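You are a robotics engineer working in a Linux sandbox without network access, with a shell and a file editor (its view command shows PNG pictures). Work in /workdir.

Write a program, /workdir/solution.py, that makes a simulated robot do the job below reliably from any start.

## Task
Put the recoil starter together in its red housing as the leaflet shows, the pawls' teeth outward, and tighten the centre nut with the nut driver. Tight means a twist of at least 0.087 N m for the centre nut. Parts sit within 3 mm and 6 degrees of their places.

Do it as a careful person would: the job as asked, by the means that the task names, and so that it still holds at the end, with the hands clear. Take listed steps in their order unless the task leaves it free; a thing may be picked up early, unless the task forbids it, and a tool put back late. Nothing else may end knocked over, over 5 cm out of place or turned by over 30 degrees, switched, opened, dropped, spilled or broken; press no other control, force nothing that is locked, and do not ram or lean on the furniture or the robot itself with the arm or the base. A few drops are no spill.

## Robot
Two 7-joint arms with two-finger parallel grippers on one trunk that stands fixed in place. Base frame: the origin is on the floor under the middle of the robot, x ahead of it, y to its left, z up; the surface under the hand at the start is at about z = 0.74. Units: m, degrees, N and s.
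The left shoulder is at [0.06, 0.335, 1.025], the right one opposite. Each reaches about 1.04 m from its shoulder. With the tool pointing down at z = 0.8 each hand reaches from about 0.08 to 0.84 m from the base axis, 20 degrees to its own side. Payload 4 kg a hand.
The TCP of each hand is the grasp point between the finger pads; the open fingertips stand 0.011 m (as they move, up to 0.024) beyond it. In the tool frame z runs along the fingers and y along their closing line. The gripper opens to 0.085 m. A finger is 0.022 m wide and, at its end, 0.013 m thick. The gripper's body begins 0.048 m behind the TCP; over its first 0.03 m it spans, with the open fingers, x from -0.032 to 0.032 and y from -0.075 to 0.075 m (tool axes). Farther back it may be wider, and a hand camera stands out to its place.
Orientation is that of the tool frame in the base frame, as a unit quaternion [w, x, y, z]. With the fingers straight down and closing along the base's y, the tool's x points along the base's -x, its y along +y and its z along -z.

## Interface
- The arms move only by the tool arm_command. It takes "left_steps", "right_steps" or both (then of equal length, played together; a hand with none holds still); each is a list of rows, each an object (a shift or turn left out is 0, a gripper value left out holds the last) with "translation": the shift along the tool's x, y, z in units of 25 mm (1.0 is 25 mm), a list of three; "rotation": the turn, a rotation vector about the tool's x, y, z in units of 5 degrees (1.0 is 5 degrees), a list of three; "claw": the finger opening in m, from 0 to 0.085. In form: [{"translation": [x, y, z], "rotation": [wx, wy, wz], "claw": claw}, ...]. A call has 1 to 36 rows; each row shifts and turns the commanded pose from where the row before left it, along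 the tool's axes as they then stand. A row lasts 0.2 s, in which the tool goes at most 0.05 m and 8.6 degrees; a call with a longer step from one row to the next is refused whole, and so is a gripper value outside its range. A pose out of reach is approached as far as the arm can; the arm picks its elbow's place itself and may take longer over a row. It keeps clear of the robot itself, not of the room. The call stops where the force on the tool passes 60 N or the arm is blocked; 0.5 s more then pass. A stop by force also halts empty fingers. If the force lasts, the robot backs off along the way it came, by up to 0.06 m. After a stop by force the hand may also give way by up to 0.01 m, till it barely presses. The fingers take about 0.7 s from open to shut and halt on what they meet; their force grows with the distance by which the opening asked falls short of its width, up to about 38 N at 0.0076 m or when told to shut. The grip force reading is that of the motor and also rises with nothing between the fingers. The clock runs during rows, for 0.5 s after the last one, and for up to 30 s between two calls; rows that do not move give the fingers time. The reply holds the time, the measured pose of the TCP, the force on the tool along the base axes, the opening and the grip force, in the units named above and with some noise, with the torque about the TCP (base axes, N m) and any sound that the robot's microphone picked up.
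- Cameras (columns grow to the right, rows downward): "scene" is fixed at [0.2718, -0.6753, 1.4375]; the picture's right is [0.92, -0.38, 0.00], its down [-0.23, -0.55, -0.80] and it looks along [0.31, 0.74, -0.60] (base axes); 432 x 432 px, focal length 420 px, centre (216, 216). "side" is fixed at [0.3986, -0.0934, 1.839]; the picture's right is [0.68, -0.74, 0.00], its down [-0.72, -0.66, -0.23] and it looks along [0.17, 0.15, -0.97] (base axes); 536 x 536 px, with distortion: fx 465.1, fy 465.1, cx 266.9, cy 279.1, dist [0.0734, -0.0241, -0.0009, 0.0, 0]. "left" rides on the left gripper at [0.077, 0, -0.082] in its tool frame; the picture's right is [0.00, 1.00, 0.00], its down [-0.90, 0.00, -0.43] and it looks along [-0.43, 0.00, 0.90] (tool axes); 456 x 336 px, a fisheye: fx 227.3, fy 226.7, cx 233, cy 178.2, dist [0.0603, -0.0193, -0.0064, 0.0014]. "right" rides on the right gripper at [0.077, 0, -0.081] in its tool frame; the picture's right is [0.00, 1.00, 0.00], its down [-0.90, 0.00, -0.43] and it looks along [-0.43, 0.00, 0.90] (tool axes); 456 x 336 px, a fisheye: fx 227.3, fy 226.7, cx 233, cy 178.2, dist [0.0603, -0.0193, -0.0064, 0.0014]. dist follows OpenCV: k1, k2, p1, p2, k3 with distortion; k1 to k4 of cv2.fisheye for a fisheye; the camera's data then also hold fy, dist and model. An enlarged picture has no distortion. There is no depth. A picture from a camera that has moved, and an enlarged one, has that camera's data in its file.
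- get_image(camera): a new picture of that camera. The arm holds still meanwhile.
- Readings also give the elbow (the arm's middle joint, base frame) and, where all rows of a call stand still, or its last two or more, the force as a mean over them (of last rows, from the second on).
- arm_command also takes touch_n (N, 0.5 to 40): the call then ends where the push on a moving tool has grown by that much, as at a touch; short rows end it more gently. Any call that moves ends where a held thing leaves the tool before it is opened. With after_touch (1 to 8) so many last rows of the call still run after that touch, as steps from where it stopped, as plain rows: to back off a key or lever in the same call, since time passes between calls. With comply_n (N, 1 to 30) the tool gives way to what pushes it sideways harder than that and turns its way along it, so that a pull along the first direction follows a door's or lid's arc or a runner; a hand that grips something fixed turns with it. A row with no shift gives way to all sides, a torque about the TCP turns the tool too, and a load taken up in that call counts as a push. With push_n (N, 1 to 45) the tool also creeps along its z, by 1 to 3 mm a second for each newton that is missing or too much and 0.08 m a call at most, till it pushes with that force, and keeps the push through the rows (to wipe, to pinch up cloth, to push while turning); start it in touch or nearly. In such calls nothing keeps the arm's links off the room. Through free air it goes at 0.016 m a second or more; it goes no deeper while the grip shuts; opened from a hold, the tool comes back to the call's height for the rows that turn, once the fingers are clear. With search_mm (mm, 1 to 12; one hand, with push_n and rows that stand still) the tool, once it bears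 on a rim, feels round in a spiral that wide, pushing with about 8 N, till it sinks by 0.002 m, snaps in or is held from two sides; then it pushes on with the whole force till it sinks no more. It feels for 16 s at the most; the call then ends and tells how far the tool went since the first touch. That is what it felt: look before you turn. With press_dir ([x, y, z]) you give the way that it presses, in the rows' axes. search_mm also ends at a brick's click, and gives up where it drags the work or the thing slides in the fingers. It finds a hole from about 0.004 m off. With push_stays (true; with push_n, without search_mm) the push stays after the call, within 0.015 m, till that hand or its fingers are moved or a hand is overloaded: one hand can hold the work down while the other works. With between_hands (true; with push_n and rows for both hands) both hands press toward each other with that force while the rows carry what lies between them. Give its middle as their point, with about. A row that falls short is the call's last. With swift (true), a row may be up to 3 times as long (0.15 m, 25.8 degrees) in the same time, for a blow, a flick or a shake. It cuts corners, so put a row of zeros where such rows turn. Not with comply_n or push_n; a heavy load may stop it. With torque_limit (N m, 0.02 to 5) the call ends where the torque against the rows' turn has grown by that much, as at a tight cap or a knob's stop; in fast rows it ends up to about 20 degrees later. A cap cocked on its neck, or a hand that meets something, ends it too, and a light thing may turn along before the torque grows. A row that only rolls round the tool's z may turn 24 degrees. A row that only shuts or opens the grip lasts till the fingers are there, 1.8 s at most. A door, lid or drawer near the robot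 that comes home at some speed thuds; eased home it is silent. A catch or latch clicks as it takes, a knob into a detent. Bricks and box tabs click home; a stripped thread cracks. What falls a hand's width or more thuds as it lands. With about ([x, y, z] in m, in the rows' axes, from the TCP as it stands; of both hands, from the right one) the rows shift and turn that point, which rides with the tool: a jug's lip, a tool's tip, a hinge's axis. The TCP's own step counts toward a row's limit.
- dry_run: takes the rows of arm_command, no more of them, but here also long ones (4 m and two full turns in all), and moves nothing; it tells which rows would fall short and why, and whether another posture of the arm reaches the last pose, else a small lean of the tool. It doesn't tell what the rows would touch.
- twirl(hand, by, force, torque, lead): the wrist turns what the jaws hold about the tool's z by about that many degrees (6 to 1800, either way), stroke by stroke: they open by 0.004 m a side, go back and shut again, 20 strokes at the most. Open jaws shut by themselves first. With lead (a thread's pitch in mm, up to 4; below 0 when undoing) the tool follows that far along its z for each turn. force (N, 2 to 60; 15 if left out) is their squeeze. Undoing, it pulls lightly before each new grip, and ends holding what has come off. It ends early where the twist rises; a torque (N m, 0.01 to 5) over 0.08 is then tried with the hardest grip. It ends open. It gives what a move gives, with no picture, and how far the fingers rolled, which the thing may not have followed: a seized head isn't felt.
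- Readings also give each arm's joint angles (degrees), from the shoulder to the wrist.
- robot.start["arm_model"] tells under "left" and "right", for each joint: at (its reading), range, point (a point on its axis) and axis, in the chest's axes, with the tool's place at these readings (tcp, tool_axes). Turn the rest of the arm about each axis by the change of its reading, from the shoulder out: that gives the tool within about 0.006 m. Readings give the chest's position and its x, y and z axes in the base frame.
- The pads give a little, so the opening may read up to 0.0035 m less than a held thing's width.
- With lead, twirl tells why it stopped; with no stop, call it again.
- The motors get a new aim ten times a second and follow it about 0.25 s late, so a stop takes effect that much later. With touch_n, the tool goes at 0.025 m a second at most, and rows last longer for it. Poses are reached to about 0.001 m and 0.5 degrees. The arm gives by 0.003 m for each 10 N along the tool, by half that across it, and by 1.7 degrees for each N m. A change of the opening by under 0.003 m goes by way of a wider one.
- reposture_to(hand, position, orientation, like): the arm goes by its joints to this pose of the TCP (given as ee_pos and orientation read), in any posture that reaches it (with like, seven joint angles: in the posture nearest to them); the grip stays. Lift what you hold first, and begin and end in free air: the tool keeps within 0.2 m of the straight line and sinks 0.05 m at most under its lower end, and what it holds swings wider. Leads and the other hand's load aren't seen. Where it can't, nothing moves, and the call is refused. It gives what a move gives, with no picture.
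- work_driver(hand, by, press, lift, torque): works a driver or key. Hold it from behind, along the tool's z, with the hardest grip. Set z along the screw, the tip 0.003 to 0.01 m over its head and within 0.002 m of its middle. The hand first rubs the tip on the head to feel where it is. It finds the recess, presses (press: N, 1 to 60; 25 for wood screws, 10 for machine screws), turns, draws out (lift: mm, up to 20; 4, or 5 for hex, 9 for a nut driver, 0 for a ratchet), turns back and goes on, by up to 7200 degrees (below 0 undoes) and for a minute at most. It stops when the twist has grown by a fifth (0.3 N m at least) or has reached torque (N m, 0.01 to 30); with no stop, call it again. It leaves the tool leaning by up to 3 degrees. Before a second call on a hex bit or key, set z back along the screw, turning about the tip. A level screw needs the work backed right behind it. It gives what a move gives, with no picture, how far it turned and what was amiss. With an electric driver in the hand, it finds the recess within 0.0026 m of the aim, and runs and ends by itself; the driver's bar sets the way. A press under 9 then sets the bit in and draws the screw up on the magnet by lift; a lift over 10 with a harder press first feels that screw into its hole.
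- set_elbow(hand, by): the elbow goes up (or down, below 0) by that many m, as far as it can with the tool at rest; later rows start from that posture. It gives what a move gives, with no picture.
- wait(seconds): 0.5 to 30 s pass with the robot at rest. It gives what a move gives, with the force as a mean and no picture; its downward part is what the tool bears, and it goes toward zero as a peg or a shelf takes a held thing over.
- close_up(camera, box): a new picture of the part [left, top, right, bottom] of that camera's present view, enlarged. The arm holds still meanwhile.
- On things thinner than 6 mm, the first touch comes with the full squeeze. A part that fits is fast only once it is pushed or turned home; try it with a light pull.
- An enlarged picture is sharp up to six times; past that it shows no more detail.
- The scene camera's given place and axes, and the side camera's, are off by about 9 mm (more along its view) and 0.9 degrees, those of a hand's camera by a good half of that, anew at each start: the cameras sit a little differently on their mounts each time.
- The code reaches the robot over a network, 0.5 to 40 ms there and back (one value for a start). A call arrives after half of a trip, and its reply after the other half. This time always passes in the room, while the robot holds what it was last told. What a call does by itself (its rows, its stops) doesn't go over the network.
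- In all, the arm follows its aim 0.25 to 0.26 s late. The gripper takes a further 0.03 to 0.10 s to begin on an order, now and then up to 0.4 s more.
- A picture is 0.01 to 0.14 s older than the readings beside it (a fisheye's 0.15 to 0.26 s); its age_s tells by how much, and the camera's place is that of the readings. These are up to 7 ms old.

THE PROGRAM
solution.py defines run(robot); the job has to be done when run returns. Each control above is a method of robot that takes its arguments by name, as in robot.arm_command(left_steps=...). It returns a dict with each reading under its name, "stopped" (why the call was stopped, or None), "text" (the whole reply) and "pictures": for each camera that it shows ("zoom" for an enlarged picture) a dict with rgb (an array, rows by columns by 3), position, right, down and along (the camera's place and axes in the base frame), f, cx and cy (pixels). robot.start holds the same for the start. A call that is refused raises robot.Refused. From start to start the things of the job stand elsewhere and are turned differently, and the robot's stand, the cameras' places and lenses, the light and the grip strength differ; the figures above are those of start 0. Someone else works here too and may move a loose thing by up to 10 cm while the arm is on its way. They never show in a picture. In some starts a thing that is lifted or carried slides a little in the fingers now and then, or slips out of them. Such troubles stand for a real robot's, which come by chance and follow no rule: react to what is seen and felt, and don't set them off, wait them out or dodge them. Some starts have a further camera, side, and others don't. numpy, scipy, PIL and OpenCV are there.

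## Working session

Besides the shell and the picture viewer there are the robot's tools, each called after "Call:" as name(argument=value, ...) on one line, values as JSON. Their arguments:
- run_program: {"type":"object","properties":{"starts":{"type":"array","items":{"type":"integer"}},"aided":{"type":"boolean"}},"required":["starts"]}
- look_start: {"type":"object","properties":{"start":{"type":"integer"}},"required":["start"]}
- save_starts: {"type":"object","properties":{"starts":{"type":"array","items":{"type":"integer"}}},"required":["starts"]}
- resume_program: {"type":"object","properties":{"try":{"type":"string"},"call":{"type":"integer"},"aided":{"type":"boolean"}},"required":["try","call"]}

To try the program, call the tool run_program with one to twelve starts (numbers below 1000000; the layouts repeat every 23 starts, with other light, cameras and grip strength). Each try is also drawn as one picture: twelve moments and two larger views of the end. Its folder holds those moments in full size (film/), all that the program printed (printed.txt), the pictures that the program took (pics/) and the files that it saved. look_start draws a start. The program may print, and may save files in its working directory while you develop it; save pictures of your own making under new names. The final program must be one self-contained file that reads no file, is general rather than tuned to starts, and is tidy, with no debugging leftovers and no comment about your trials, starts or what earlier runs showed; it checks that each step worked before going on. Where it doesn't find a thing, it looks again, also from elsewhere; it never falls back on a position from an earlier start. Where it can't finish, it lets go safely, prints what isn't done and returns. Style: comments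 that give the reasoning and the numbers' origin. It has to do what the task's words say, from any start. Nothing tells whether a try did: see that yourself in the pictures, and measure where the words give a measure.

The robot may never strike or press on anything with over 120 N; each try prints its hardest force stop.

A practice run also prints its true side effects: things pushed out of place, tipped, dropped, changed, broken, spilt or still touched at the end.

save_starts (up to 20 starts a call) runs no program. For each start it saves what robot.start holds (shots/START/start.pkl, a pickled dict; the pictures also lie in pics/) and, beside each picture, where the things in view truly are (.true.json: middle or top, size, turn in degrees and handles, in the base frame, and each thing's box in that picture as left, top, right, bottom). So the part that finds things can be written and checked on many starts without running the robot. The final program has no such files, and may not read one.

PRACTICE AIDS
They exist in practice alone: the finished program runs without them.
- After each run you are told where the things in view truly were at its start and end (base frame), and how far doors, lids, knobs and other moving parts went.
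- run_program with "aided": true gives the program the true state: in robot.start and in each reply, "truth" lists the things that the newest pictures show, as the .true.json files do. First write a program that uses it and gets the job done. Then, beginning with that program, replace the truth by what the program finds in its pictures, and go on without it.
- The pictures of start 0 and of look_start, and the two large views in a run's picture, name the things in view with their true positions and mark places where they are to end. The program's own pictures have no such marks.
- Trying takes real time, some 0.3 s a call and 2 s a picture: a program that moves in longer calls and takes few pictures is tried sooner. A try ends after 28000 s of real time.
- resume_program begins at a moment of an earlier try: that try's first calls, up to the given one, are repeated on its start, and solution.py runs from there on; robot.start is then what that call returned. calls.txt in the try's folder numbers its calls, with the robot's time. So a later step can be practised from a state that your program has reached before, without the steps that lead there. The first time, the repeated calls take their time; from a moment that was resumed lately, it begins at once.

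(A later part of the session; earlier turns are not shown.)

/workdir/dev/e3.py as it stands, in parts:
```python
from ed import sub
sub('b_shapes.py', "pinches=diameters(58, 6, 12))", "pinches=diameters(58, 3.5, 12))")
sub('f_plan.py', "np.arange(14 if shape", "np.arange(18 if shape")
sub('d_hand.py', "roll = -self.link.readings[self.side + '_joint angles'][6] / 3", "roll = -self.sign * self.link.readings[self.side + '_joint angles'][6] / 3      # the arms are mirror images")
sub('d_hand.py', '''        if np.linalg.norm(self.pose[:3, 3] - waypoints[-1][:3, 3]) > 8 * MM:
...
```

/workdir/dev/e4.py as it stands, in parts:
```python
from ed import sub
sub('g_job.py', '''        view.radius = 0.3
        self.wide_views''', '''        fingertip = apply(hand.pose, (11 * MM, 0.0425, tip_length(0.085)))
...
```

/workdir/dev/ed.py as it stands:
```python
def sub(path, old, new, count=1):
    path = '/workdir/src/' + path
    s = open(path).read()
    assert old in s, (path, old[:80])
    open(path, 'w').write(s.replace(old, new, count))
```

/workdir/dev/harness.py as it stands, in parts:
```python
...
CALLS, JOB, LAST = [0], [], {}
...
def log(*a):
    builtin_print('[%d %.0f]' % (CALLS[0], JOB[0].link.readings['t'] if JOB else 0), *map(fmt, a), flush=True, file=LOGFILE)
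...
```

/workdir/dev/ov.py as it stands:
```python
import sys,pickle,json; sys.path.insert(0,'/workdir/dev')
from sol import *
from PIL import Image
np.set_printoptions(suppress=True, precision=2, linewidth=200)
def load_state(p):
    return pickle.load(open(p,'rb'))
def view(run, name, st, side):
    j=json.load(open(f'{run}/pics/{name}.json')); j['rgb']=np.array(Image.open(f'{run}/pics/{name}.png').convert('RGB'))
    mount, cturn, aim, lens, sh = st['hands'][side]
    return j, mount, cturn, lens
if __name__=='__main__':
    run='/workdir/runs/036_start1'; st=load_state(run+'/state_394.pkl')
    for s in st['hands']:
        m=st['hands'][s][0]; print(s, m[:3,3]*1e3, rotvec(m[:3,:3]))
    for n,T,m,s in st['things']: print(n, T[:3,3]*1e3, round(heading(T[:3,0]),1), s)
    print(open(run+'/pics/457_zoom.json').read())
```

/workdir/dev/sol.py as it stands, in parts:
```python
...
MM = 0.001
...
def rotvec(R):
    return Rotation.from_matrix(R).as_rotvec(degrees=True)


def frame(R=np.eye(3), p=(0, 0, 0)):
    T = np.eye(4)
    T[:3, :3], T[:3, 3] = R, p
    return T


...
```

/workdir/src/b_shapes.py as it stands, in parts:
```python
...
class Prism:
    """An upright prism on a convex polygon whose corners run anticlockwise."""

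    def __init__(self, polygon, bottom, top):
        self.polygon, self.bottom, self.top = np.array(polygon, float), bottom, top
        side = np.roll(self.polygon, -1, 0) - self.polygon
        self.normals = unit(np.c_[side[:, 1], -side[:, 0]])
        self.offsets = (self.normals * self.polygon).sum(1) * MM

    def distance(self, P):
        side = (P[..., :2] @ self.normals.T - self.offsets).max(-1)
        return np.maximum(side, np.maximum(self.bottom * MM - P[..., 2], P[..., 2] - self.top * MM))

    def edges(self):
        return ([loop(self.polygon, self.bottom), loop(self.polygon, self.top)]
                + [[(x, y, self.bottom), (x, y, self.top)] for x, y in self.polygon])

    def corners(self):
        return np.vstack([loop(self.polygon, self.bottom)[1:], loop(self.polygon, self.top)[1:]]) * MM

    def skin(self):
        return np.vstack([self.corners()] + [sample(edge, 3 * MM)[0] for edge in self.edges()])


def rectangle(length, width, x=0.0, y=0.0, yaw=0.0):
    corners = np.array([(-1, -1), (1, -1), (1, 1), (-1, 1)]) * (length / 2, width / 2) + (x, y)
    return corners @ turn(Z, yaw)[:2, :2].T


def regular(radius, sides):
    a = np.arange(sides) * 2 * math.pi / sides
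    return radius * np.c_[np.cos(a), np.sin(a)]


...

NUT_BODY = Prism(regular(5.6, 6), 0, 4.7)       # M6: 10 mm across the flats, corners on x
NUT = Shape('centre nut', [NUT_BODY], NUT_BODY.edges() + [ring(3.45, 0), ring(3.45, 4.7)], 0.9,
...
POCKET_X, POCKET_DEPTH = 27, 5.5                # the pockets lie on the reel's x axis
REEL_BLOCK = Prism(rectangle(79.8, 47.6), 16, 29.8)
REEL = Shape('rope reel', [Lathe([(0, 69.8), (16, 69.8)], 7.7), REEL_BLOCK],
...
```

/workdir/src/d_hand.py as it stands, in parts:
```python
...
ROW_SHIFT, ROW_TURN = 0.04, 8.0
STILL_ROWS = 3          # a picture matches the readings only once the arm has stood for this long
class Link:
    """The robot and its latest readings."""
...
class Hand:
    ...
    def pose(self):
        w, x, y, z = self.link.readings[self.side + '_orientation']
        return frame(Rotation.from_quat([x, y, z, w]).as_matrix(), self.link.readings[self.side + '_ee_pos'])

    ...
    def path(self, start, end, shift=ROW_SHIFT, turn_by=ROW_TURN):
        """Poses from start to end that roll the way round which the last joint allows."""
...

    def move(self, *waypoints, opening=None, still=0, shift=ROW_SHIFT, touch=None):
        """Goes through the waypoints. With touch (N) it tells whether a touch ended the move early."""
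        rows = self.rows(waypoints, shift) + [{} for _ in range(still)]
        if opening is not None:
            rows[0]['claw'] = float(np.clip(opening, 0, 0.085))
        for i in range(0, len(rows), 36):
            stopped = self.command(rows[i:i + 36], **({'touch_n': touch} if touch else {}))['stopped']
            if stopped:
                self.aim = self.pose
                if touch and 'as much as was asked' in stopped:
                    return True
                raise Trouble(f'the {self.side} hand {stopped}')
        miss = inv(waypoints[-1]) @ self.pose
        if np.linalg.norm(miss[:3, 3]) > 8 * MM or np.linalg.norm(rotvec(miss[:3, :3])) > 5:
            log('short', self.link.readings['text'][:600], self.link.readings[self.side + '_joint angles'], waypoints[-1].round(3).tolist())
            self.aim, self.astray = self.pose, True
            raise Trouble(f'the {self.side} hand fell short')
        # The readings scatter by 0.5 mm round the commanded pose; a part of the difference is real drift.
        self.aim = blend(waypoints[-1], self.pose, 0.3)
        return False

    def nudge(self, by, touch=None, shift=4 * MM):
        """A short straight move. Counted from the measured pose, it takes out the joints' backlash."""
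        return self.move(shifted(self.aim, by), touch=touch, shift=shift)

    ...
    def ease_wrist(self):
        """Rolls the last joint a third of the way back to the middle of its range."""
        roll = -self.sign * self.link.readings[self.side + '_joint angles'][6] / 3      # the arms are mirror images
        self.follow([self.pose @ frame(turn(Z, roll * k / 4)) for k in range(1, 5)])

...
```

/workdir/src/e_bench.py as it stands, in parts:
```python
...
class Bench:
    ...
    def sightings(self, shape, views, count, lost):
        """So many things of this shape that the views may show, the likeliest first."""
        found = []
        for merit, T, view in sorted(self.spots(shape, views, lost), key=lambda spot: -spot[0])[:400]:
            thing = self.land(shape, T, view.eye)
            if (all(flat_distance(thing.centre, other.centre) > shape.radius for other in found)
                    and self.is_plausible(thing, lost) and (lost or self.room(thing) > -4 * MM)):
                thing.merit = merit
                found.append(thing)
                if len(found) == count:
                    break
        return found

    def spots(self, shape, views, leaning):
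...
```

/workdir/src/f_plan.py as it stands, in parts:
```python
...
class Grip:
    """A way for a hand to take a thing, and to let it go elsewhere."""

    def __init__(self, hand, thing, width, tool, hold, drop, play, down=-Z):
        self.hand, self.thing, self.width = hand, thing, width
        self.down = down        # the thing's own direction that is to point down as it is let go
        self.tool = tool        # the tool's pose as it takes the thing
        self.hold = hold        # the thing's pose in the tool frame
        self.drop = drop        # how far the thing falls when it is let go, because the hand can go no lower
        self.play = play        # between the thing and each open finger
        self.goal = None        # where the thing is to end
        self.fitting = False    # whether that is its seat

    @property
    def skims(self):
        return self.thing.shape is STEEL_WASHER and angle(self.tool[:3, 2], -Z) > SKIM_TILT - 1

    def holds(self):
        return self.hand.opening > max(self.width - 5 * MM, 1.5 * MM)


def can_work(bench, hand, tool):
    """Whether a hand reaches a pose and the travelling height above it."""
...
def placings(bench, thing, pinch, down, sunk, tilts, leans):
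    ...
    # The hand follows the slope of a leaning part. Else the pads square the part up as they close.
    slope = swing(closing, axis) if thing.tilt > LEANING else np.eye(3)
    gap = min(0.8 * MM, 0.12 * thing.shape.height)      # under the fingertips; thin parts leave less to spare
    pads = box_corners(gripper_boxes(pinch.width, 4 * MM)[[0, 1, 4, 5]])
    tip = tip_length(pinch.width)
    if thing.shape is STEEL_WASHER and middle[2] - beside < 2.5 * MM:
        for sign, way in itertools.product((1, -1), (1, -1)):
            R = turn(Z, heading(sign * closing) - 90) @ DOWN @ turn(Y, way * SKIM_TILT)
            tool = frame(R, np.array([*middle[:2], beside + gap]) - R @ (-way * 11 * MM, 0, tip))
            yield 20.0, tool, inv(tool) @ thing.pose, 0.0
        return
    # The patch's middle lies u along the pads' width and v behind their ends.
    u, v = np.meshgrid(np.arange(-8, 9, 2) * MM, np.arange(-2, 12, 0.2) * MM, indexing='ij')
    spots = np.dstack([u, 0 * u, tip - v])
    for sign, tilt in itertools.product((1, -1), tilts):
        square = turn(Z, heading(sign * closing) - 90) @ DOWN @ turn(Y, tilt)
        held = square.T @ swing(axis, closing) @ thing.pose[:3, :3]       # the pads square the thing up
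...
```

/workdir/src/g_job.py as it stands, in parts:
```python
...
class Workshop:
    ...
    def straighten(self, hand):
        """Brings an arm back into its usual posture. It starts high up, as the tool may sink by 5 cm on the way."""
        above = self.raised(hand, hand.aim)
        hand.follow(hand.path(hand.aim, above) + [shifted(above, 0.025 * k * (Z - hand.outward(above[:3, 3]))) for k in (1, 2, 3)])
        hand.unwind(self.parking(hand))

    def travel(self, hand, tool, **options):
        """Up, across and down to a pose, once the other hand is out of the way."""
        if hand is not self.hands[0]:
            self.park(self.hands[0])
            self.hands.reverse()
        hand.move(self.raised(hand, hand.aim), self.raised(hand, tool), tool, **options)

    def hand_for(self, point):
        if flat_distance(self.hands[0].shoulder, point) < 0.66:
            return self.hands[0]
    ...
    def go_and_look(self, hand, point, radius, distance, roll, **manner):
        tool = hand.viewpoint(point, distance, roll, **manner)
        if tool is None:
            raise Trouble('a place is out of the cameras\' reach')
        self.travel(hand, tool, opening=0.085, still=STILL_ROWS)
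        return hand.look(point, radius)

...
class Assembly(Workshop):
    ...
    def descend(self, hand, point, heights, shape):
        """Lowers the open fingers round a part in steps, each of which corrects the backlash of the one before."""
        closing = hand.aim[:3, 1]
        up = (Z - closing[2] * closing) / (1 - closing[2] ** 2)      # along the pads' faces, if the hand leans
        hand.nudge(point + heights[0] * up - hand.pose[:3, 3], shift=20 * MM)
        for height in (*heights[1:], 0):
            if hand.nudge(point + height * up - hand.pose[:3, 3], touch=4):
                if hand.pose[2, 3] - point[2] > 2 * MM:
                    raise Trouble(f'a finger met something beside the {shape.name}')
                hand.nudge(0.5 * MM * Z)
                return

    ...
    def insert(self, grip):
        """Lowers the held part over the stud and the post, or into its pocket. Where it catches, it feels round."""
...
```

```bash
cd /workdir; cat src/h_driver.py; cat dev/harness.py; cat dev/r15.py; cat build.py
```

```text
# ---------------------------------------------------------------------------------------------- the driver

# A driver that lies on the table cannot be taken from behind, as the wrist would be in the table. It is taken
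# from the side instead, by the waist of its handle, where it neither rolls nor creeps out of the pads. The hand
# then swings round the post with it, which the wrist allows from 90 to 14 degrees off the line from the shoulder.
NECK, NECK_WIDTH, NECK_SLANT = 139.5 * MM, 28 * MM, 25
NECK_BITE = 11 * MM         # the fingertips pass the driver's axis by no more than the table allows when it lies flat
SWING = (90, 14)
SNUG_DEPTH = 7.5 * MM       # from the stud's top down to the finger-tight nut's underside
HOOK_LEAN, HOOK_OFFSET = 6, 1.3 * MM        # the stud leaves the socket 2.2 mm to each side
ENGAGED = 2.3 * MM          # half the nut's height; a socket that leans on the nut is at most 1.4 mm below its top
FINAL_TWIST = 0.22      # N m: the 0.087 asked for, plus what side forces on the socket add to the wrist's reading


def lift_path(hand, tool):
    """From where the driver lies up to a height at which it can swing upright, and back to stay in reach."""
    return [shifted(tool, up * Z - back * hand.outward(tool[:3, 3])) for up, back in ((0.04, 0.004), (0.24, 0.12))]


def plan_driver(bench, hands, driver, home, slants):
    """The deepest grip on the driver's neck that can also lay it down at home, or None.

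    The hand may have to lean round the handle to reach it."""
    pads, tip = box_corners(gripper_boxes(NECK_WIDTH, 4 * MM)[[0, 1, 4, 5]]), tip_length(NECK_WIDTH)
    options = []
    for hand, slant, lean, spare in itertools.product(hands, slants, range(-24, 25, 2), (0, 3 * MM)):
        tool = driver.pose @ frame(turn(Z, lean) @ turn(Y, slant + 90), NECK * Z)
        bite = min(tip + (driver.bottom + 0.8 * MM - apply(tool, pads)[:, 2].min()) / tool[2, 2], NECK_BITE) - spare
        tool = tool @ frame(p=(bite - tip) * Z)
        hold = inv(tool) @ driver.pose
        if bite > 2 * MM and all(hand.reaches(T) for end in (tool, home @ inv(hold)) for T in (end, *lift_path(hand, end))):
            options.append((bite - 0.02 * MM * abs(lean), Grip(hand, driver, NECK_WIDTH, tool, hold, 0, 6 * MM)))
    return next((grip for _, grip in sorted(options, key=lambda option: -option[0])
                 if bench.is_clear(grip.tool, gripper_boxes(NECK_WIDTH, grip.play), 2 * MM, driver)), None)


class Tightening(Assembly):
    """Tightening the nut with the driver."""

    tight = False
    driver_home = None

    def helper(self, grip):
        return next(hand for hand in self.hands if hand is not grip.hand)

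    def swing_range(self, hand):
        """The driver's yaws at the start and at the end of a stroke."""
        ahead = heading(hand.outward(self.bench.on_post(0)))
        return sorted((ahead + hand.sign * a for a in SWING), reverse=True)

    def upright(self, grip, height):
        """The tool's pose that holds the driver upright, so many millimetres over the stud."""
        return level(self.bench.on_post(STUD_TOP + height), np.mean(self.swing_range(grip.hand))) @ inv(grip.hold)

    def lift_driver(self, slants):
        """Picks the driver up with the fingers at one of some slants to it. None if no hand can."""
        driver = self.find(DRIVER)
        grip = plan_driver(self.bench, self.hands, driver, driver.pose if self.driver_home is None else self.driver_home, slants)
        if grip:
            self.pick(grip)
            if self.driver_home is None:
                self.driver_home = grip.hand.pose @ grip.hold
            grip.goal = self.driver_home
            grip.hand.move(lift_path(grip.hand, grip.hand.aim)[0], shift=10 * MM)
        return grip

    def stand_driver(self, grip):
        """Swings the lifted driver upright over the stud, and has the other hand look on from its side."""
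        hand, helper = grip.hand, self.helper(grip)
        high = lift_path(hand, grip.tool)[1]
        hand.move(high, self.upright(grip, 42), self.upright(grip, 16))
        # The helper lies level and points at the driver, so that its camera has all of it in view.
        inward = -helper.sign * Y
        lookout = frame(np.c_[Z, np.cross(inward, Z), inward], self.bench.on_post(STUD_TOP + 82) - 0.15 * inward)
        helper.move(shifted(lookout, 0.05 * Z - 0.1 * inward), lookout, opening=0.085)

    def sight(self, grip, yaw):
        """Measures the socket anew, as the driver rocks in the fingers with every stroke, and the nut with it.

        Seen in the same pictures, the two are placed without the cameras' errors. Returns the pose of the nut's top."""
        hands, stud = [grip.hand, self.helper(grip)], self.bench.on_post(STUD_TOP)
        # Straight under the socket, the nut would be cut off by the edge of the hand's own picture.
        beside = level(stud, yaw) @ frame(p=np.array([-14, -hands[1].sign * 13, 6]) * MM)
        grip.hand.move(beside @ inv(grip.hold), still=STILL_ROWS)
        expected = grip.hand.pose @ grip.hold
        fingers = [(Fingers(hand.opening), hand.pose) for hand in hands]
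        whole = [hand.look(DRIVER.centre(expected), DRIVER.radius + 20 * MM) for hand in hands]
        swings = sorted(itertools.product(range(-25, 26, 5), range(-15, 16, 5)), key=np.linalg.norm)
        starts = [expected @ turned(np.eye(4), turn(X, a) @ turn(Y, b), NECK * Z) for a, b in swings]
        score, driver = best_fit(DRIVER, starts, whole, 0.55, [3 * MM] * 3 + [3, 3, 0.01], 5 * MM, fingers)
        log('whole', round(score, 2), rotvec((inv(expected) @ driver)[:3, :3]))
        if score > 0.4:
            grip.hold = inv(grip.hand.pose) @ driver
        if score < 0.4 or abs(grip.hold[1, 2]) > 0.12 or angle(driver[:3, 2], Z) > 6:
            raise Trouble('the nut driver has swung in the fingers')
        close = [hand.look((SOCKET.centre(driver) + stud) / 2, 32 * MM) for hand in hands]
        driver = fit(SOCKET, driver, close, [2 * MM] * 3 + [0.1, 0.1, 0.01], 2 * MM)
        socket = [(SOCKET, driver)]
        starts = [level(stud - SNUG_DEPTH * Z, a) for a in range(0, 60, 15)]
        score, nut = best_fit(NUT, starts, close, 1, [2 * MM] * 3 + [0.03, 0.03, 10], 2 * MM, socket)
        log('sight', round(agreement(DRIVER, driver, whole, fingers), 2), [round(agreement(SOCKET, driver, [v]), 2) for v in close],
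            [round(agreement(NUT, nut, [v], socket), 2) for v in close], 'tip', (inv(expected) @ driver)[:3, 3] * 1e3,
            'nut', (nut[:3, 3] - stud) * 1e3, round(heading(nut[:3, 0]) % 60),
            'neck', apply(inv(grip.hand.pose) @ driver, NECK * Z) * 1e3, grip.hand.opening, keep(driver, nut, close))
        if min(score, agreement(SOCKET, driver, close)) < 0.25:
            raise Trouble('the cameras do not show the socket and the nut')
        grip.hold = inv(grip.hand.pose) @ driver
        return shifted(nut, NUT.height * Z)

    def engage(self, grip, top):
        """Sets the socket on the nut, whose top has a pose. Tells whether it went on.

        Set down squarely, the socket would have to be right to 0.2 mm. So it leans, and one side of its rim dips past
        a corner of the nut. It is drawn back till that side hooks the corner, and is turned till it drops on."""
        hand = grip.hand
        first, last = self.swing_range(hand)
        # The socket's corners lie within 20 degrees of the driver's x axis, so it starts that far short of the nut's.
        first -= max(0, (first - heading(top[:3, 0]) + 8) % 60 - 28)
        corner = turn(Z, first + 50 + wrap(heading(top[:3, 0]) - first + 10, 60)) @ X
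        trace = []

        def tool(yaw, lean, offset, height):
            R = turn(np.cross(Z, corner), lean) @ turn(Z, yaw)
            return frame(R, top[:3, 3] + offset * corner + height * Z) @ inv(grip.hold)

        def tip():
            return (hand.pose @ grip.hold)[:3, 3] - top[:3, 3]

        def rub(start, end, rows):
            poses = [tool(*state, tip()[2]) for state in np.linspace(start, end, rows + 1)[1:]]
            stopped = hand.follow(poses, push_n=2.5, press_dir=(-grip.hold[:3, 2]).tolist())
            trace.append((round(end[0]), (np.r_[tip() @ corner, tip() @ np.cross(Z, corner), tip()[2]] * 1e3).round(1)))
            if stopped:
                raise Trouble(f'the {hand.side} hand {stopped}')
            return end

        state = (first, HOOK_LEAN, HOOK_OFFSET)
        hand.move(tool(*state, 9 * MM))
        for height, touch in ((4.5 * MM, None), (1.5 * MM, 3), (-2 * MM, 3)):
            if hand.nudge(HOOK_OFFSET * corner + height * Z - tip(), touch):
                break
        state = rub(state, state, 3)
        on_top = tip()[2]
        for yaw in [first - 2, *np.arange(first - 10, last, -8)]:
            if tip()[2] < -ENGAGED:
                break
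            if tip()[2] > min(on_top + 0.9 * MM, 1.5 * MM):     # it is on the stud, or has ridden over the corner
                log('  lost', *(f'{a}:{t}' for a, t in trace))
                return False
            state = rub(state, (yaw, HOOK_LEAN, -0.85 * HOOK_OFFSET), 6)
        rub(state, (state[0] - 3, 0, 0), 5)
        log('  hook', *(f'{a}:{t}' for a, t in trace))
        return tip()[2] < -ENGAGED

    def swing_driver(self, grip, tip, end, **options):
        """Turns the driver about its tip to the yaw end. Returns why it stopped early, or None."""
        start = grip.hand.pose @ grip.hold
        yaws = np.linspace(heading(start[:3, 0]), end, 2 + int(abs(heading(start[:3, 0]) - end) / 7.5))
        error = inv(level(tip, yaws[0])) @ start        # what is left of the lean is taken out in the first rows
        poses = [level(tip, yaw) @ blend(error, np.eye(4), min(1.0, k / 3)) for k, yaw in enumerate(yaws)]
        stopped = grip.hand.follow([pose @ inv(grip.hold) for pose in poses[1:]], **options)
        log('stroke', round(yaws[0]), round(heading((grip.hand.pose @ grip.hold)[:3, 0])), round(end), stopped and stopped[:50], grip.hand.force,
            self.link.readings[grip.hand.side + '_moment'])
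        if stopped and 'torque grew' not in stopped:
            raise Trouble(f'the {grip.hand.side} hand {stopped}')
        return stopped

    def stroke(self, grip, top, end):
        """Turns the engaged driver clockwise to the yaw end. Tells whether the twist stopped it first."""
        hand = grip.hand
        driver = hand.pose @ grip.hold
        # The rim is kept off the washer, which would drag the reel round.
        tip = np.array([*top[:2], min(driver[2, 3] + MM, top[2] - 3.3 * MM)])
        hand.move(level(tip, heading(driver[:3, 0])) @ inv(grip.hold), shift=MM)
        for _ in range(2):      # one stop may be a catch; a tight nut stops it again after it has been eased
            stopped = self.swing_driver(grip, tip, end, torque_limit=FINAL_TWIST)
            hand.move(level(tip, heading((hand.pose @ grip.hold)[:3, 0]) + 4) @ inv(grip.hold))
            if not stopped:
                return False
        return True

    def work_nut(self, grip):
        """Sets the driver on the nut and turns it, again and again till the nut is tight."""
        hand = grip.hand
        first, last = self.swing_range(hand)
        for _ in range(10):     # it takes three or four strokes; after many misses a fresh grip does better
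            top = self.sight(grip, first - 20)
            engaged = self.engage(grip, top)
            self.tight = engaged and self.stroke(grip, top[:3, 3], last)
            hand.nudge((top[2, 3] + 9 * MM - (hand.pose @ grip.hold)[2, 3]) * Z)
            log('try', engaged, self.tight, truth_of(self, 'centre nut', 'steel', 'plate', 'reel'))
            if self.tight:
                return

    def withdraw_helper(self, helper):
        if angle(helper.pose[:3, 2], -Z) > 45:
            helper.move(shifted(helper.aim, 0.05 * Z + 0.1 * helper.sign * Y), self.parking(helper))

    def return_driver(self, grip):
        """Lays the driver down where it was first taken from."""
        hand = grip.hand
        self.withdraw_helper(self.helper(grip))
        low, high = lift_path(hand, grip.goal @ inv(grip.hold))
        if angle((hand.pose @ grip.hold)[:3, 2], Z) < 45:
            hand.move(shifted(hand.aim, 30 * MM * Z), self.upright(grip, 42))
        else:
            hand.move(shifted(hand.aim, max(0.0, high[2, 3] - 0.1 - hand.aim[2, 3]) * Z - 0.04 * hand.outward(hand.aim[:3, 3])))
        hand.move(high, low)
        self.lower(grip, -4 * MM, touch=3)
        self.let_go(hand)

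    def carry_driver_home(self):
        grip = self.lift_driver(range(-35, 36, 10))
        if grip is None:
            raise Trouble('the fingers cannot get at the nut driver')
        self.return_driver(grip)

    def tighten(self):
        if self.tight:
            return True
        grip = self.lift_driver([NECK_SLANT])
        if grip is None:        # it has fallen badly, and is first laid down properly
            self.carry_driver_home()
            return False
        self.stand_driver(grip)
        self.work_nut(grip)
        self.return_driver(grip)
        return self.tight

    def tidy_driver(self):
        """Tells whether the driver lies where it lay, to half of what is allowed. If not, it is carried there."""
        driver, home = self.find(DRIVER), self.driver_home
        log('driver off', flat_distance(driver.centre, DRIVER.centre(home)), angle(driver.pose[:3, 2], home[:3, 2]))
        if flat_distance(driver.centre, DRIVER.centre(home)) < 0.025 and angle(driver.pose[:3, 2], home[:3, 2]) < 15:
            return True
        self.carry_driver_home()
        return False


# ------------------------------------------------------------------------------------------- the whole job

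class Job(Tightening):
    def get_ready(self):
        for hand in self.hands:
            hand.unwind(self.parking(hand))
        self.calibrate()
        return True

    def steps(self):
        """What is to be done, in order: a name, and a function that works on it and tells when it is done."""
        yield 'finding the housing', self.get_ready
        yield 'finding the parts', self.take_stock
        for i, (shape, height) in enumerate(STACK):
            count = STACK[:i + 1].count((shape, height))
            yield f'fitting the {shape.name}', functools.partial(self.fit_part, shape, height, count)
        yield 'running the nut down', self.run_nut_down
        # The driver's strokes drag the reel on by about 4 degrees, and it may end up to 6 from its place.
        yield 'setting the reel ahead', functools.partial(self.true_up_reel, 2.5, 2)
        yield 'tightening the nut', self.tighten
        yield 'putting the driver back', self.tidy_driver
        yield 'lining the reel up', functools.partial(self.true_up_reel, 0, 4.5)

    def recover(self):
        """After a failed step: empties the hands and lifts them, so that the step can begin afresh."""
        for hand in self.hands:
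            hand.aim = hand.pose
        for hand in list(self.hands):
            grip = hand.grip
            if hand.astray and not (grip and grip.thing.shape is DRIVER):
                self.straighten(hand)
            if grip is None:
                self.withdraw_helper(hand)
                hand.move(self.raised(hand, hand.aim))
            elif not grip.holds():
                self.note_loss(grip)
            elif grip.thing.shape is DRIVER:
                self.return_driver(grip)
            else:
                self.put_aside(grip)

    def persevere(self, step):
        """Works on a step till it is done. Trouble that goes on may come from things having been moved unseen."""
        troubles = 0        # in a row
        for _ in range(20):
            try:
                if troubles:
                    self.recover()
                if troubles and troubles % 3 == 0 and self.bench:
                    self.take_stock()
                if step():
                    return
                troubles = 0
            except Trouble as trouble:
                print(f'Trying again, as {trouble}.')
                troubles += 1
            except (ValueError, LookupError, cv2.error) as error:
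                log(traceback.format_exc())
                print(f'Trying again, as a picture or a plan could not be worked out ({error}).')
                troubles += 1
        raise GiveUp('it failed again and again')

    def withdraw(self):
        """Leaves both hands empty and clear of the work, as far as that can be done safely."""
        for _ in range(3):
            try:
                self.recover()
                for hand in self.hands:
                    self.park(hand)
                return
            except (Trouble, GiveUp) as trouble:
                print(f'The hands are not yet clear, as {trouble}.')


def run(robot):
    job = Job(robot)
    steps = list(job.steps())
    try:
        while steps:
            job.persevere(steps[0][1])
            steps.pop(0)
            checkpoint(job, len(steps))
        print('The starter is assembled and its nut is tight.')
    except GiveUp as reason:
        print(f'Gave up, as {reason}. Not done: {", ".join(name for name, _ in steps)}.')
    job.withdraw()
import pickle, os, glob, time, traceback
np.set_printoptions(suppress=True, linewidth=200, precision=2)
CALLS, JOB, LAST = [0], [], {}
LOGFILE = open('log.txt', 'w')
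def fmt(x):
    if isinstance(x, np.ndarray) and x.shape == (3,) and np.abs(x).max() < 1.2 and x[2] > .7 and x[0] > .3: return np.round(x, 4).tolist()
    return round(float(x), 4) if isinstance(x, float) else x
def log(*a):
    builtin_print('[%d %.0f]' % (CALLS[0], JOB[0].link.readings['t'] if JOB else 0), *map(fmt, a), flush=True, file=LOGFILE)
import builtins; builtin_print = builtins.print
def print(*a):
    log('!!', *a); builtin_print('[%d]' % CALLS[0], *a, flush=True)
_call = Link.call
def _counted(self, control, **k):
    CALLS[0] += 1
    r = _call(self, control, **k)
    if r.get('truth') is not None and r.get('pictures'): LAST['truth'] = r['truth']
    if r.get('stopped'): log('  stop', control, r['stopped'][:60] if 'as much as was asked' in r['stopped'] else r['stopped'])
    for key in r:
        if 'sound' in key or 'heard' in key: log('  SOUND', r[key])
    return r
Link.call = _counted
_init = Workshop.__init__
def _init2(self, robot):
    _init(self, robot); JOB.append(self)
Workshop.__init__ = _init2
SH = {v.name: v for v in list(globals().values()) if isinstance(v, Shape)}
TRUE = {HOLDER: 'holder', REEL: 'reel', PLATE: 'plate', CASSETTE: 'cassette', BLUE_WASHER: 'blue', STEEL_WASHER: 'steel', PAWL: 'pawl', SPRING: 'friction', NUT: 'centre nut', DRIVER: 'driver', LEAFLET: 'leaflet'}
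def seen(job, shape):
    return [(t['centre'], t['yaw'], t.get('tilt')) for t in LAST.get('truth', []) if TRUE[shape] in t['name']]
def stock_report(job):
    return ''.join('\n      %s %s rest %d' % (t.shape.name, t.centre.round(3).tolist(), t.shape.rests.index(t.rest)) for t in job.bench.things)
def checkpoint(job, left):
    st = dict(things=[(t.shape.name, t.pose, t.measured, t.seated) for t in job.bench.things], hands={h.side: (h.mount, h.camera_turn, h.aim, h.lens, h.shoulder) for h in job.hands}, first=job.hands[0].side, calls=CALLS[0], left=left)
    pickle.dump(st, open(f'state_{CALLS[0]}.pkl', 'wb')); log('CHECKPOINT', left, 'cpu', round(time.process_time()))
save = checkpoint
def restore(cls, robot, path, call=None):
    st = pickle.load(open(path, 'rb'))
    job = cls.__new__(cls); job.link = Link(robot); job.hands = []; job.wide_views, job.tiles = [], []
    for side in (st['first'], 'left' if st['first'] == 'right' else 'right'):
        h = Hand.__new__(Hand); h.astray = False; h.link, h.side, h.sign, h.grip = job.link, side, 1 if side == 'left' else -1, None
        h.mount, h.camera_turn, h.aim, h.lens, h.shoulder = st['hands'][side]; job.hands.append(h)
    job.bench = Bench(st['things'][0][1])
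    for n, T, m, s in st['things'][1:]:
        t = Thing(SH[n], T); t.measured, t.seated = m, s; job.bench.things.append(t)
    CALLS[0] = call or st['calls']; JOB.append(job); job.left = st.get('left')
    if call:
        for h in job.hands: h.aim = h.pose
    return job
def go_on(robot, path):
    job = restore(Job, robot, path)
    steps = list(job.steps())[-job.left:]
    while steps:
        job.persevere(steps.pop(0)[1]); checkpoint(job, len(steps))
    job.withdraw()
def tail(r):
    return {k: v for k, v in r.items() if not k.startswith(('left', 'right', 'chest')) and k not in ('t', 'text', 'truth', 'pictures') and v is not None}
def true(r, name):
    return [(t['centre'], t['yaw'], t.get('tilt'), t['foot_top_z']) for t in r.get('truth', []) if name in t['name']]
def truth_of(job, *names):
    r = job.link.robot.get_image(camera='scene'); CALLS[0] += 1
    return [(true(r, n)[0][1], true(r, n)[0][3][0]) if true(r, n) else None for n in names]
DUMP = []
def dump():
    for t in DUMP:
        for v in t[3]: v.fields = {}
    pickle.dump([(a, b, c, [v.__dict__ for v in d], [(f.boxes, p) for f, p in e if isinstance(f, Fingers)]) for a, b, c, d, e in DUMP], open('dump.pkl', 'wb'))
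KEPT = []
def keep(*a):
    KEPT.append([[{k: x for k, x in v.__dict__.items() if k not in ('fields', 'tones')} for v in t] if isinstance(t, list) else t for t in a])
    pickle.dump(KEPT[-1], open(f'kept_{CALLS[0]}.pkl', 'wb')); return ''
def plain(v): return {k: x for k, x in v.__dict__.items() if k not in ('fields', 'tones')}
_look = Hand.look
TRUTHS = {}
def _look2(self, *a):
    v = _look(self, *a); v.side, v.tool, v.opening = self.side, self.pose, self.opening
    for t in LAST.get('truth', []):
        if not any(flat_distance(t['centre'], u['centre']) < .01 for u in TRUTHS.setdefault(t['name'], [])): TRUTHS[t['name']].append(t)
    return v
Hand.look = _look2
def keep_survey(job):
    pickle.dump(dict(housing=job.bench.housing.pose, wide=[plain(v) for v in job.wide_views], tiles=[plain(v) for v in job.tiles],
                     truth=[t for ts in TRUTHS.values() for t in ts], things=[(t.shape.name, t.pose, t.measured, t.seated) for t in job.bench.things]), open(f'survey_{CALLS[0]}.pkl', 'wb')); TRUTHS.clear()
def keep_look(job, shape, views, guess, reach, lost):
    pickle.dump(dict(shape=shape.name, views=[plain(v) for v in views], guess=guess, reach=reach, lost=lost, truth=[t for t in LAST.get('truth', []) if TRUE[shape] in t['name']],
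                     things=[(t.shape.name, t.pose, t.measured, t.seated) for t in job.bench.things]), open(f'look_{CALLS[0]}.pkl', 'wb')); return ''
import random
RNG = random.Random(); DROPPED = []; DROP = []
def _drop(self, grip, rows, k, d):
    hand, shape = grip.hand, grip.thing.shape
    rows[k]['claw'] = min(0.085, grip.width + 0.025)
    for i in range(0, len(rows), 36): hand.command(rows[i:i + 36])
    hand.aim = hand.pose; hand.set_opening(max(0, grip.width - SQUEEZE)); self.link.call('wait', seconds=1); self.link.call('get_image', camera='scene')
    log('DROP', shape.name, round(d, 3), seen(self, shape))
    raise Trouble('the test dropped it')
_bring = Assembly.bring
def _bring2(self, grip, height):
    hand, shape = grip.hand, grip.thing.shape
    if not grip.fitting or shape in DROPPED or shape not in DROP: return _bring(self, grip, height)
    DROPPED.append(shape)
    tool = shifted(grip.goal, height * Z) @ inv(grip.hold)
    hand.move(self.raised(hand, hand.aim))
    rows = hand.rows([self.raised(hand, tool)]); n = len(rows)
    length = flat_distance(hand.aim[:3, 3], tool[:3, 3]); d = RNG.uniform(0.02, 0.17)
    k = int(np.clip(round(n * (1 - d / length)) - 1, 0, n - 1))
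    _drop(self, grip, rows[:k + 3], k, d)
Assembly.bring = _bring2
_stand = Tightening.stand_driver
def _stand2(self, grip):
    if DRIVER in DROPPED or DRIVER not in DROP: return _stand(self, grip)
    DROPPED.append(DRIVER); hand = grip.hand
    rows = hand.rows([lift_path(hand, grip.tool)[1], self.upright(grip, 42)]); k = RNG.randrange(len(rows) // 4, len(rows))
    _drop(self, grip, rows[:k + 2], k, k / len(rows))
Tightening.stand_driver = _stand2
_run = run
def run(robot):
    RNG.seed(int(abs(robot.start['left_ee_pos'][0]) * 1e4) + SEED)
    DROP.extend(RNG.sample([CASSETTE, BLUE_WASHER, REEL, PAWL, SPRING, PLATE, STEEL_WASHER, NUT], N_DROP) + ALWAYS)
    log('WILL DROP', [s.name for s in DROP]); _run(robot)
SEED, N_DROP, ALWAYS = 2, 1, [STEEL_WASHER, DRIVER]
import glob, sys
extra = sys.argv[1:]
src = ''.join(open(f).read() for f in sorted(glob.glob('/workdir/src/*.py')))
open('/workdir/dev/sol.py', 'w').write(src.rstrip() + '\n')
open('/workdir/solution.py', 'w').write(src.rstrip() + '\n' + ''.join('\n\n' + open(f).read() for f in extra))
```

```bash
cd /workdir; cat dev/t3.py dev/t2.py dev/ed.py; ls runs | tail -20; grep -n "short" runs/048_start6/log.txt | cut -c1-900 | head
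```

```text
from t2 import *
import glob
job=mkjob(1,'/workdir/runs/048_start1/survey_463.pkl' if 0 else sorted(glob.glob('/workdir/runs/048_start1/state_3*.pkl'))[-1])
w=job.loose(STEEL_WASHER)[0]; B=job.bench
w.pose=STEEL_WASHER.resting(np.eye(3),[0.5562,-0.1841,0],0.7567-.00095); print(B.support(w.centre,w), w.bottom)
n=[0,0,0,0,0]
for pinch in STEEL_WASHER.pinches:
    for cost,tool,hold,drop in placings(B,w,pinch,-Z,0,[0],[0]):
        for hand in job.hands:
            n[0]+=1
            if not can_work(B,hand,tool): continue
            n[1]+=1
            if not box_distance(apply(hold,w.shape.skin),gripper_boxes(pinch.width+2*MM)).min()>0: continue
            n[2]+=1
            if not B.is_clear(tool,gripper_boxes(pinch.width,2*MM),1.5*MM,w): continue
            n[3]+=1
print(n)
print(plan_fitting(B,job.hands,w,job.seats(STEEL_WASHER,87)), plan_move(B,job.hands,w,False))
from ov import *
import types
def mkjob(start, state):
    s0=pickle.load(open(f'/workdir/shots/{start}/start.pkl','rb')); st=load_state(state)
    job=Job(types.SimpleNamespace(start=s0)); SH={v.name:v for v in globals().values() if isinstance(v,Shape)}
    job.bench=Bench(st['things'][0][1])
    for n,T,m,s in st['things'][1:]:
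        t=Thing(SH[n],T); t.measured,t.seated=m,s; job.bench.things.append(t)
    return job
if __name__=='__main__':
    job=mkjob(2,'/workdir/runs/038_start2/state_94.pkl')
    job.bench.things=[t for t in job.bench.things if not(t.shape is PAWL and t.centre[1]>0)]
    c=[t for t in job.bench.things if t.shape is CASSETTE][0]
    g=plan_fitting(job.bench,job.hands,c,job.seats(CASSETTE,16))
    print(g.hand.side, angle(g.tool[:3,2],-Z), CASSETTE.centre(g.hold)*1e3, tip_length(.058), g.drop, g.hand.roll(g.tool))
def sub(path, old, new, count=1):
    path = '/workdir/src/' + path
    s = open(path).read()
    assert old in s, (path, old[:80])
    open(path, 'w').write(s.replace(old, new, count))
040_start29
040_start30
040_start31
040_start32
040_start33
040_start34
041_start2
041_start8
042_start10
042_start23
043_start10
043_start2
043_start5
044_start5
045_start5
046_start5
047_start5
048_start1
048_start5
048_start6
72:[269 830] short t: 829.8
90:[269 830] !! Trying again, as the left hand fell short.
163:[517 2007] short t: 2006.6
180:[517 2007] !! Trying again, as the right hand fell short.
```

```bash
cd /workdir; sed -n 55,100p runs/048_start6/log.txt | cut -c1-330; echo ......; sed -n 160,182p runs/048_start6/log.txt | cut -c1-330
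```

```text
[203 508]   leaning? 0.9 0.9 0 [0.5042, 0.0004, 0.7827]
[203 508] inspect rope reel 0.0 [0.5042, 0.0004, 0.7826] 0 0 [([0.505, 0.0, 0.783], -88.0, 0)] 
[207 541]   leaning? 0.0 0.16 56 [0.4347, -0.1244, 0.8645]
[207 541] inspect rope reel 0.0 [0.4604, -0.1233, 0.7549] 0 0 [([0.505, 0.0, 0.783], -88.0, 0)] 
[211 578]   leaning? 0.0 0.2 60 [0.777, -0.0956, 0.8079]
[211 578] inspect rope reel 0.0 [0.7592, -0.1151, 0.7549] 0 0 [([0.505, 0.0, 0.783], -88.0, 0)] 
[216 617]   leaning? 0.0 0.24 58 [0.7508, 0.2033, 0.8246]
[216 617] inspect rope reel 0.0 [0.7642, 0.2149, 0.7549] 0 0 [([0.505, 0.0, 0.783], -88.0, 0)] 
[220 649]   leaning? 0.0 0.15 60 [0.719, 0.0495, 0.8588]
[220 649] inspect rope reel 0.0 [0.7645, 0.0457, 0.7549] 0 0 [([0.505, 0.0, 0.783], -88.0, 0)] 
[224 679] inspect rope reel 0.0 [0.475, 0.1018, 0.8129] 0 2 [([0.505, 0.0, 0.783], -88.0, 0)] 
[228 692] inspect rope reel 0.0 [0.6949, 0.0811, 0.7549] 0 0 [([0.505, 0.0, 0.783], -88.0, 0)] 
[233 709]   leaning? 0.0 0.06 63 [0.7869, -0.1811, 0.8402]
[233 709] inspect rope reel 0.0 [0.8189, -0.1709, 0.7549] 0 0 [([0.505, 0.0, 0.783], -88.0, 0)] 
[233 709] confirm nut driver [1.65]
[268 795]   leaning? 0.28 0.14 18 [0.507, -0.0012, 0.8246]
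[268 795] inspect rope reel 0.0 [0.5003, 0.0017, 0.8236] 0 4 [([0.505, 0.0, 0.783], -88.0, 0)] 
[269 830] short t: 829.8
left_ee_pos: [0.676, 0.5953, 0.9425]
left_orientation: [0.001, -0.287, 0.958, 0.0]
left_contact_force: [-0.2, 0.2, -0.3]
left_mean force: [0.1, 0.34, -0.16]
left_moment: [0.02, 0.02, 0.02]
left_grip_width: 0.085
left_finger_force: 0.0
left_joint angles: [-23.1, 57.7, 1.0, 31.8, -0.8, 90.4, 170.3]
left_elbow: [0.3857, 0.4748, 1.248]
right_ee_pos: [0.42, -0.5005, 1.0487]
right_orientation: [0.0, 0.534, 0.845, -0.001]
right_contact_force: [-0.4, -0.5, 0.3]
right_mean force: [0.05, -0.15, 0.14]
right_moment: [0.02, 0.03, 0.01]
right_grip_width: 0.0851
right_finger_force: 0.0
right_joint a [-23.1, 57.7, 1.0, 31.8, -0.8, 90.4, 170.3] [[-0.834, -0.552, 0.0, 0.677], [-0.552, 0.834, 0.0, 0.602], [0.0, 0.0, -1.0, 0.947], [0.0, 0.0, 0.0, 1.0]]
[269 830] !! Trying again, as the left hand fell short.
[304 857] confirm holder [2.77 1.14 2.2  1.59]
[308 893]   leaning? 0.9 0.9 0 [0.5043, 0.0005, 0.7827]
[308 893] inspect rope reel 0.0 [0.5043, 0.0005, 0.7826] 0 0 [([0.505, 0.0, 0.783], -88.0, 0)] 
[312 928]   leaning? 0.09 0.14 59 [0.526, -0.288, 0.8309]
[312 928] inspect rope reel 0.0 [0.5417, -0.3005, 0.7559] 0 3 [([0.505, 0.0, 0.783], -88.0, 0)] 
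[316 963]   leaning? 0.06 0.15 57 [0.4586, -0.1073, 0.8255]
[316 963] inspect rope reel 0.0 [0.4709, -0.1023, 0.7715] 0 1 [([0.505, 0.0, 0.783], -88.0, 0)] 
[320 998]   leaning? 0.0 0.2 58 [0.7751, -0.0962, 0.8045]
[320 998] inspect rope reel 0.0 [0.7592, -0.1153, 0.7549] 0 0 [([0.505, 0.0, 0.783], -88.0, 0)] 
[325 1038]   leaning? 0.08 0.28 60 [0.7436, 0.2005, 0.8412]
......
[508 1956]   leaning? 0.08 0.12 58 [0.5061, -0.2432, 0.8359]
[508 1956] inspect rope reel 0.0 [0.52, -0.2399, 0.7654] 0 3 [([0.505, 0.0, 0.783], -88.0, 0)] 
[513 1990] inspect rope reel 0.0 [0.5935, 0.6457, 0.7717] 0 1 [([0.505, 0.0, 0.783], -88.0, 0)] 
[517 2007] short t: 2006.6
left_ee_pos: [0.4223, 0.5002, 1.0509]
left_orientation: [0.001, -0.533, 0.846, 0.0]
left_contact_force: [-0.5, -0.6, -0.5]
left_moment: [-0.03, 0.02, 0.03]
left_grip_width: 0.085
left_finger_force: 0.0
left_joint angles: [-27.4, 13.0, -2.6, 90.7, 0.6, 76.2, 140.3]
left_elbow: [0.1413, 0.3798, 1.4341]
right_ee_pos: [0.6215, -0.3921, 0.8834]
right_orientation: [0.001, 0.227, 0.974, -0.002]
right_contact_force: [-0.2, 0.6, -0.2]
right_moment: [0.02, 0.03, 0.01]
right_grip_width: 0.0851
right_finger_force: 0.0
right_joint angles: [-175.9, -44.2, -155.7, 73.9, -18.1, 65.5, 175.2]
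right_el [-175.9, -44.2, -155.7, 73.9, -18.1, 65.5, 175.2] [[-0.887, 0.463, 0.0, 0.613], [0.463, 0.887, 0.0, -0.413], [0.0, 0.0, -1.0, 0.884], [0.0, 0.0, 0.0, 1.0]]
[517 2007] !! Trying again, as the right hand fell short.
[552 2036] confirm holder [2.56 1.29 2.18 1.61]
[557 2072] inspect guide plate 0.94 [0.6359, -0.3616, 0.746] 0 0 [([0.636, -0.362, 0.746], -13.0, 0)] 
```

```bash
cd /workdir; cp -r src src_bak_5; cat > /tmp/e1.py <<'EOF'
import sys; sys.path.insert(0,'/workdir/dev')
from ed import sub
# 1. skim gap
sub('f_plan.py', "tool = frame(R, np.array([*middle[:2], beside + gap]) - R @ (-way * 11 * MM, 0, tip))", "tool = frame(R, np.array([*middle[:2], beside + 0.8 * MM]) - R @ (-way * 11 * MM, 0, tip))")
# 2. descend repeats
sub('g_job.py', """        for height in (*heights[1:], 0):
            if hand.nudge(point + height * up - hand.pose[:3, 3], touch=4):
""", """        for height in (*heights[1:], 0, 0, 0):
            step = point + height * up - hand.pose[:3, 3]
            if height == 0 and step[2] > -0.6 * MM and np.linalg.norm(step) < 1.2 * MM:
                return
            if hand.nudge(step, touch=4):
""")
# 4. bore
sub('b_shapes.py', '''    """An upright prism on a convex polygon whose corners run anticlockwise."""

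    def __init__(self, polygon, bottom, top):
        self.polygon, self.bottom, self.top = np.array(polygon, float), bottom, top
''', '''    """An upright prism on a convex polygon whose corners run anticlockwise, with a bore of some radius along z."""

    def __init__(self, polygon, bottom, top, bore=0.0):
        self.polygon, self.bottom, self.top, self.bore = np.array(polygon, float), bottom, top, bore * MM
''')
sub('b_shapes.py', """        return np.maximum(side, np.maximum(self.bottom * MM - P[..., 2], P[..., 2] - self.top * MM))
""", """        d = np.maximum(side, np.maximum(self.bottom * MM - P[..., 2], P[..., 2] - self.top * MM))
        return np.maximum(d, self.bore - np.hypot(P[..., 0], P[..., 1])) if self.bore else d
""")
sub('b_shapes.py', "REEL_BLOCK = Prism(rectangle(79.8, 47.6), 16, 29.8)", "REEL_BLOCK = Prism(rectangle(79.8, 47.6), 16, 29.8, 7.7)")
sub('b_shapes.py', "NUT_BODY = Prism(regular(5.6, 6), 0, 4.7)       # M6", "NUT_BODY = Prism(regular(5.6, 6), 0, 4.7)       # M6")
# 5. looks need not be exact; flipped shoulder
sub('d_hand.py', "def move(self, *waypoints, opening=None, still=0, shift=ROW_SHIFT, touch=None):", "def move(self, *waypoints, opening=None, still=0, shift=ROW_SHIFT, touch=None, within=8 * MM):")
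sub('d_hand.py', """        if np.linalg.norm(miss[:3, 3]) > 8 * MM or np.linalg.norm(rotvec(miss[:3, :3])) > 5:
""", """        if np.linalg.norm(miss[:3, 3]) > within or np.linalg.norm(rotvec(miss[:3, :3])) > 5:
""")
sub('d_hand.py', """    @property
    def force(self):
        readings = self.link.readings
        return np.array(readings.get(self.side + '_mean force', readings[self.side + '_contact_force']))
""", """    @property
    def joints(self):
        return self.link.readings[self.side + '_joint angles']

    @property
    def is_flipped(self):
        \"\"\"Whether the shoulder has swung over backward, as it can when the wrist passes close to it.\"\"\"
        return self.joints[1] < 0 and abs(self.joints[0]) > 90
""")
sub('d_hand.py', "roll = -self.sign * self.link.readings[self.side + '_joint angles'][6] / 3      # the arms", "roll = -self.sign * self.joints[6] / 3      # the arms")
sub('g_job.py', """            self.hands.reverse()
        hand.move(""", """            self.hands.reverse()
        if hand.is_flipped and not hand.grip:
            log('flipped', hand.joints)
            self.straighten(hand)
        hand.move(""")
sub('g_job.py', "self.travel(hand, tool, opening=0.085, still=STILL_ROWS)\n        return hand.look", "self.travel(hand, tool, opening=0.085, still=STILL_ROWS, within=25 * MM)\n        return hand.look")
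sub('e_bench.py', """        for merit, T, view in sorted(self.spots(shape, views, lost), key=lambda spot: -spot[0])[:400]:""", """        for _, T, view in sorted(self.spots(shape, views, lost), key=lambda spot: -spot[0])[:400]:""")
sub('e_bench.py', """                thing.merit = merit
""", "")
EOF
python3 /tmp/e1.py; cat >> dev/harness.py <<'EOF'
def _force(self):
    readings = self.link.readings
    return np.array(readings.get(self.side + '_mean force', readings[self.side + '_contact_force']))
Hand.force = property(_force)
class Cap(BaseException): pass
_call2 = Link.call
def _capped(self, control, **k):
    if CALLS[0] > CAP_CALLS[0] or time.process_time() > CAP_CALLS[1]:
        log('CAPPED'); raise Cap()
    return _call2(self, control, **k)
Link.call = _capped
CAP_CALLS = [800, 900]
EOF
grep -n "merit" dev/*.py | grep -v "^dev/sol" | cut -c1-140; python3 build.py dev/harness.py; cd dev; OMP_NUM_THREADS=1 python3 t3.py; grep -h CHECKPOINT ../runs/043_start10/log.txt | tail -2;  grep -h CHECKPOINT ../runs/041_start8/log.txt | tail -1
```

```text
dev/dims.py:19:    crest=(step>=np.roll(step,1,1))&(step>=np.roll(step,-1,1)); merit=crest*step/(step+.1)*np.exp(-.5*(o/span)**2)
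dev/dims.py:20:    k=merit[:,1:-1].argmax(1)+1; l,t,r=(step[np.arange(len(uv)),k+j] for j in (-1,0,1))
dev/e6.py:11:            print(' rank',i,'merit %.2f'%m, c, 'rest',shape.rests.index(Thing(shape,T).rest), 'yaw %.0f'%heading(T[:3,0]), th a
dev/rp.py:39:            P=refine(DRIVER,t.pose,tiles,12*MM,5); print(t.merit,t.centre,len(tiles),agreement(DRIVER,P,tiles)*len(tiles),DRIVE
dev/sv.py:12:    out+=' | %s %s/%s'%(name[:4],','.join('%.0f'%(f.merit*100) for f in good),'%.0f'%(bad[0].merit*100) if bad else '-')
dev/sv.py:13:    if not good or (bad and bad[0].merit>good[-1].merit-.05): out+=' !!(%.2f %.2f)'%tuple(bad[0].centre[:2])
dev/sv2.py:33:        other=max([f.merit for f in found if min(flat_distance(f.centre,t['centre']) for t in tr)>.03],default=0)
dev/sv2.py:40:        out.append('%s%s %.2f/%.2f d%.0f%s'%(TRUE[shape], '' if rank==0 else f' RANK{rank}', th.merit, other, d*1e3, extra))
(np.float64(0.7557364181580362), <sol.Thing object at 0x7f1e5113df90>) 0.75575
[144, 61, 61, 28, 0]
<sol.Grip object at 0x7f1e66619e10> <sol.Grip object at 0x7f1e511a27b0>
[1021 2105] CHECKPOINT 1 cpu 869
[1036 2138] CHECKPOINT 0 cpu 874
[465 968] CHECKPOINT 0 cpu 190
```

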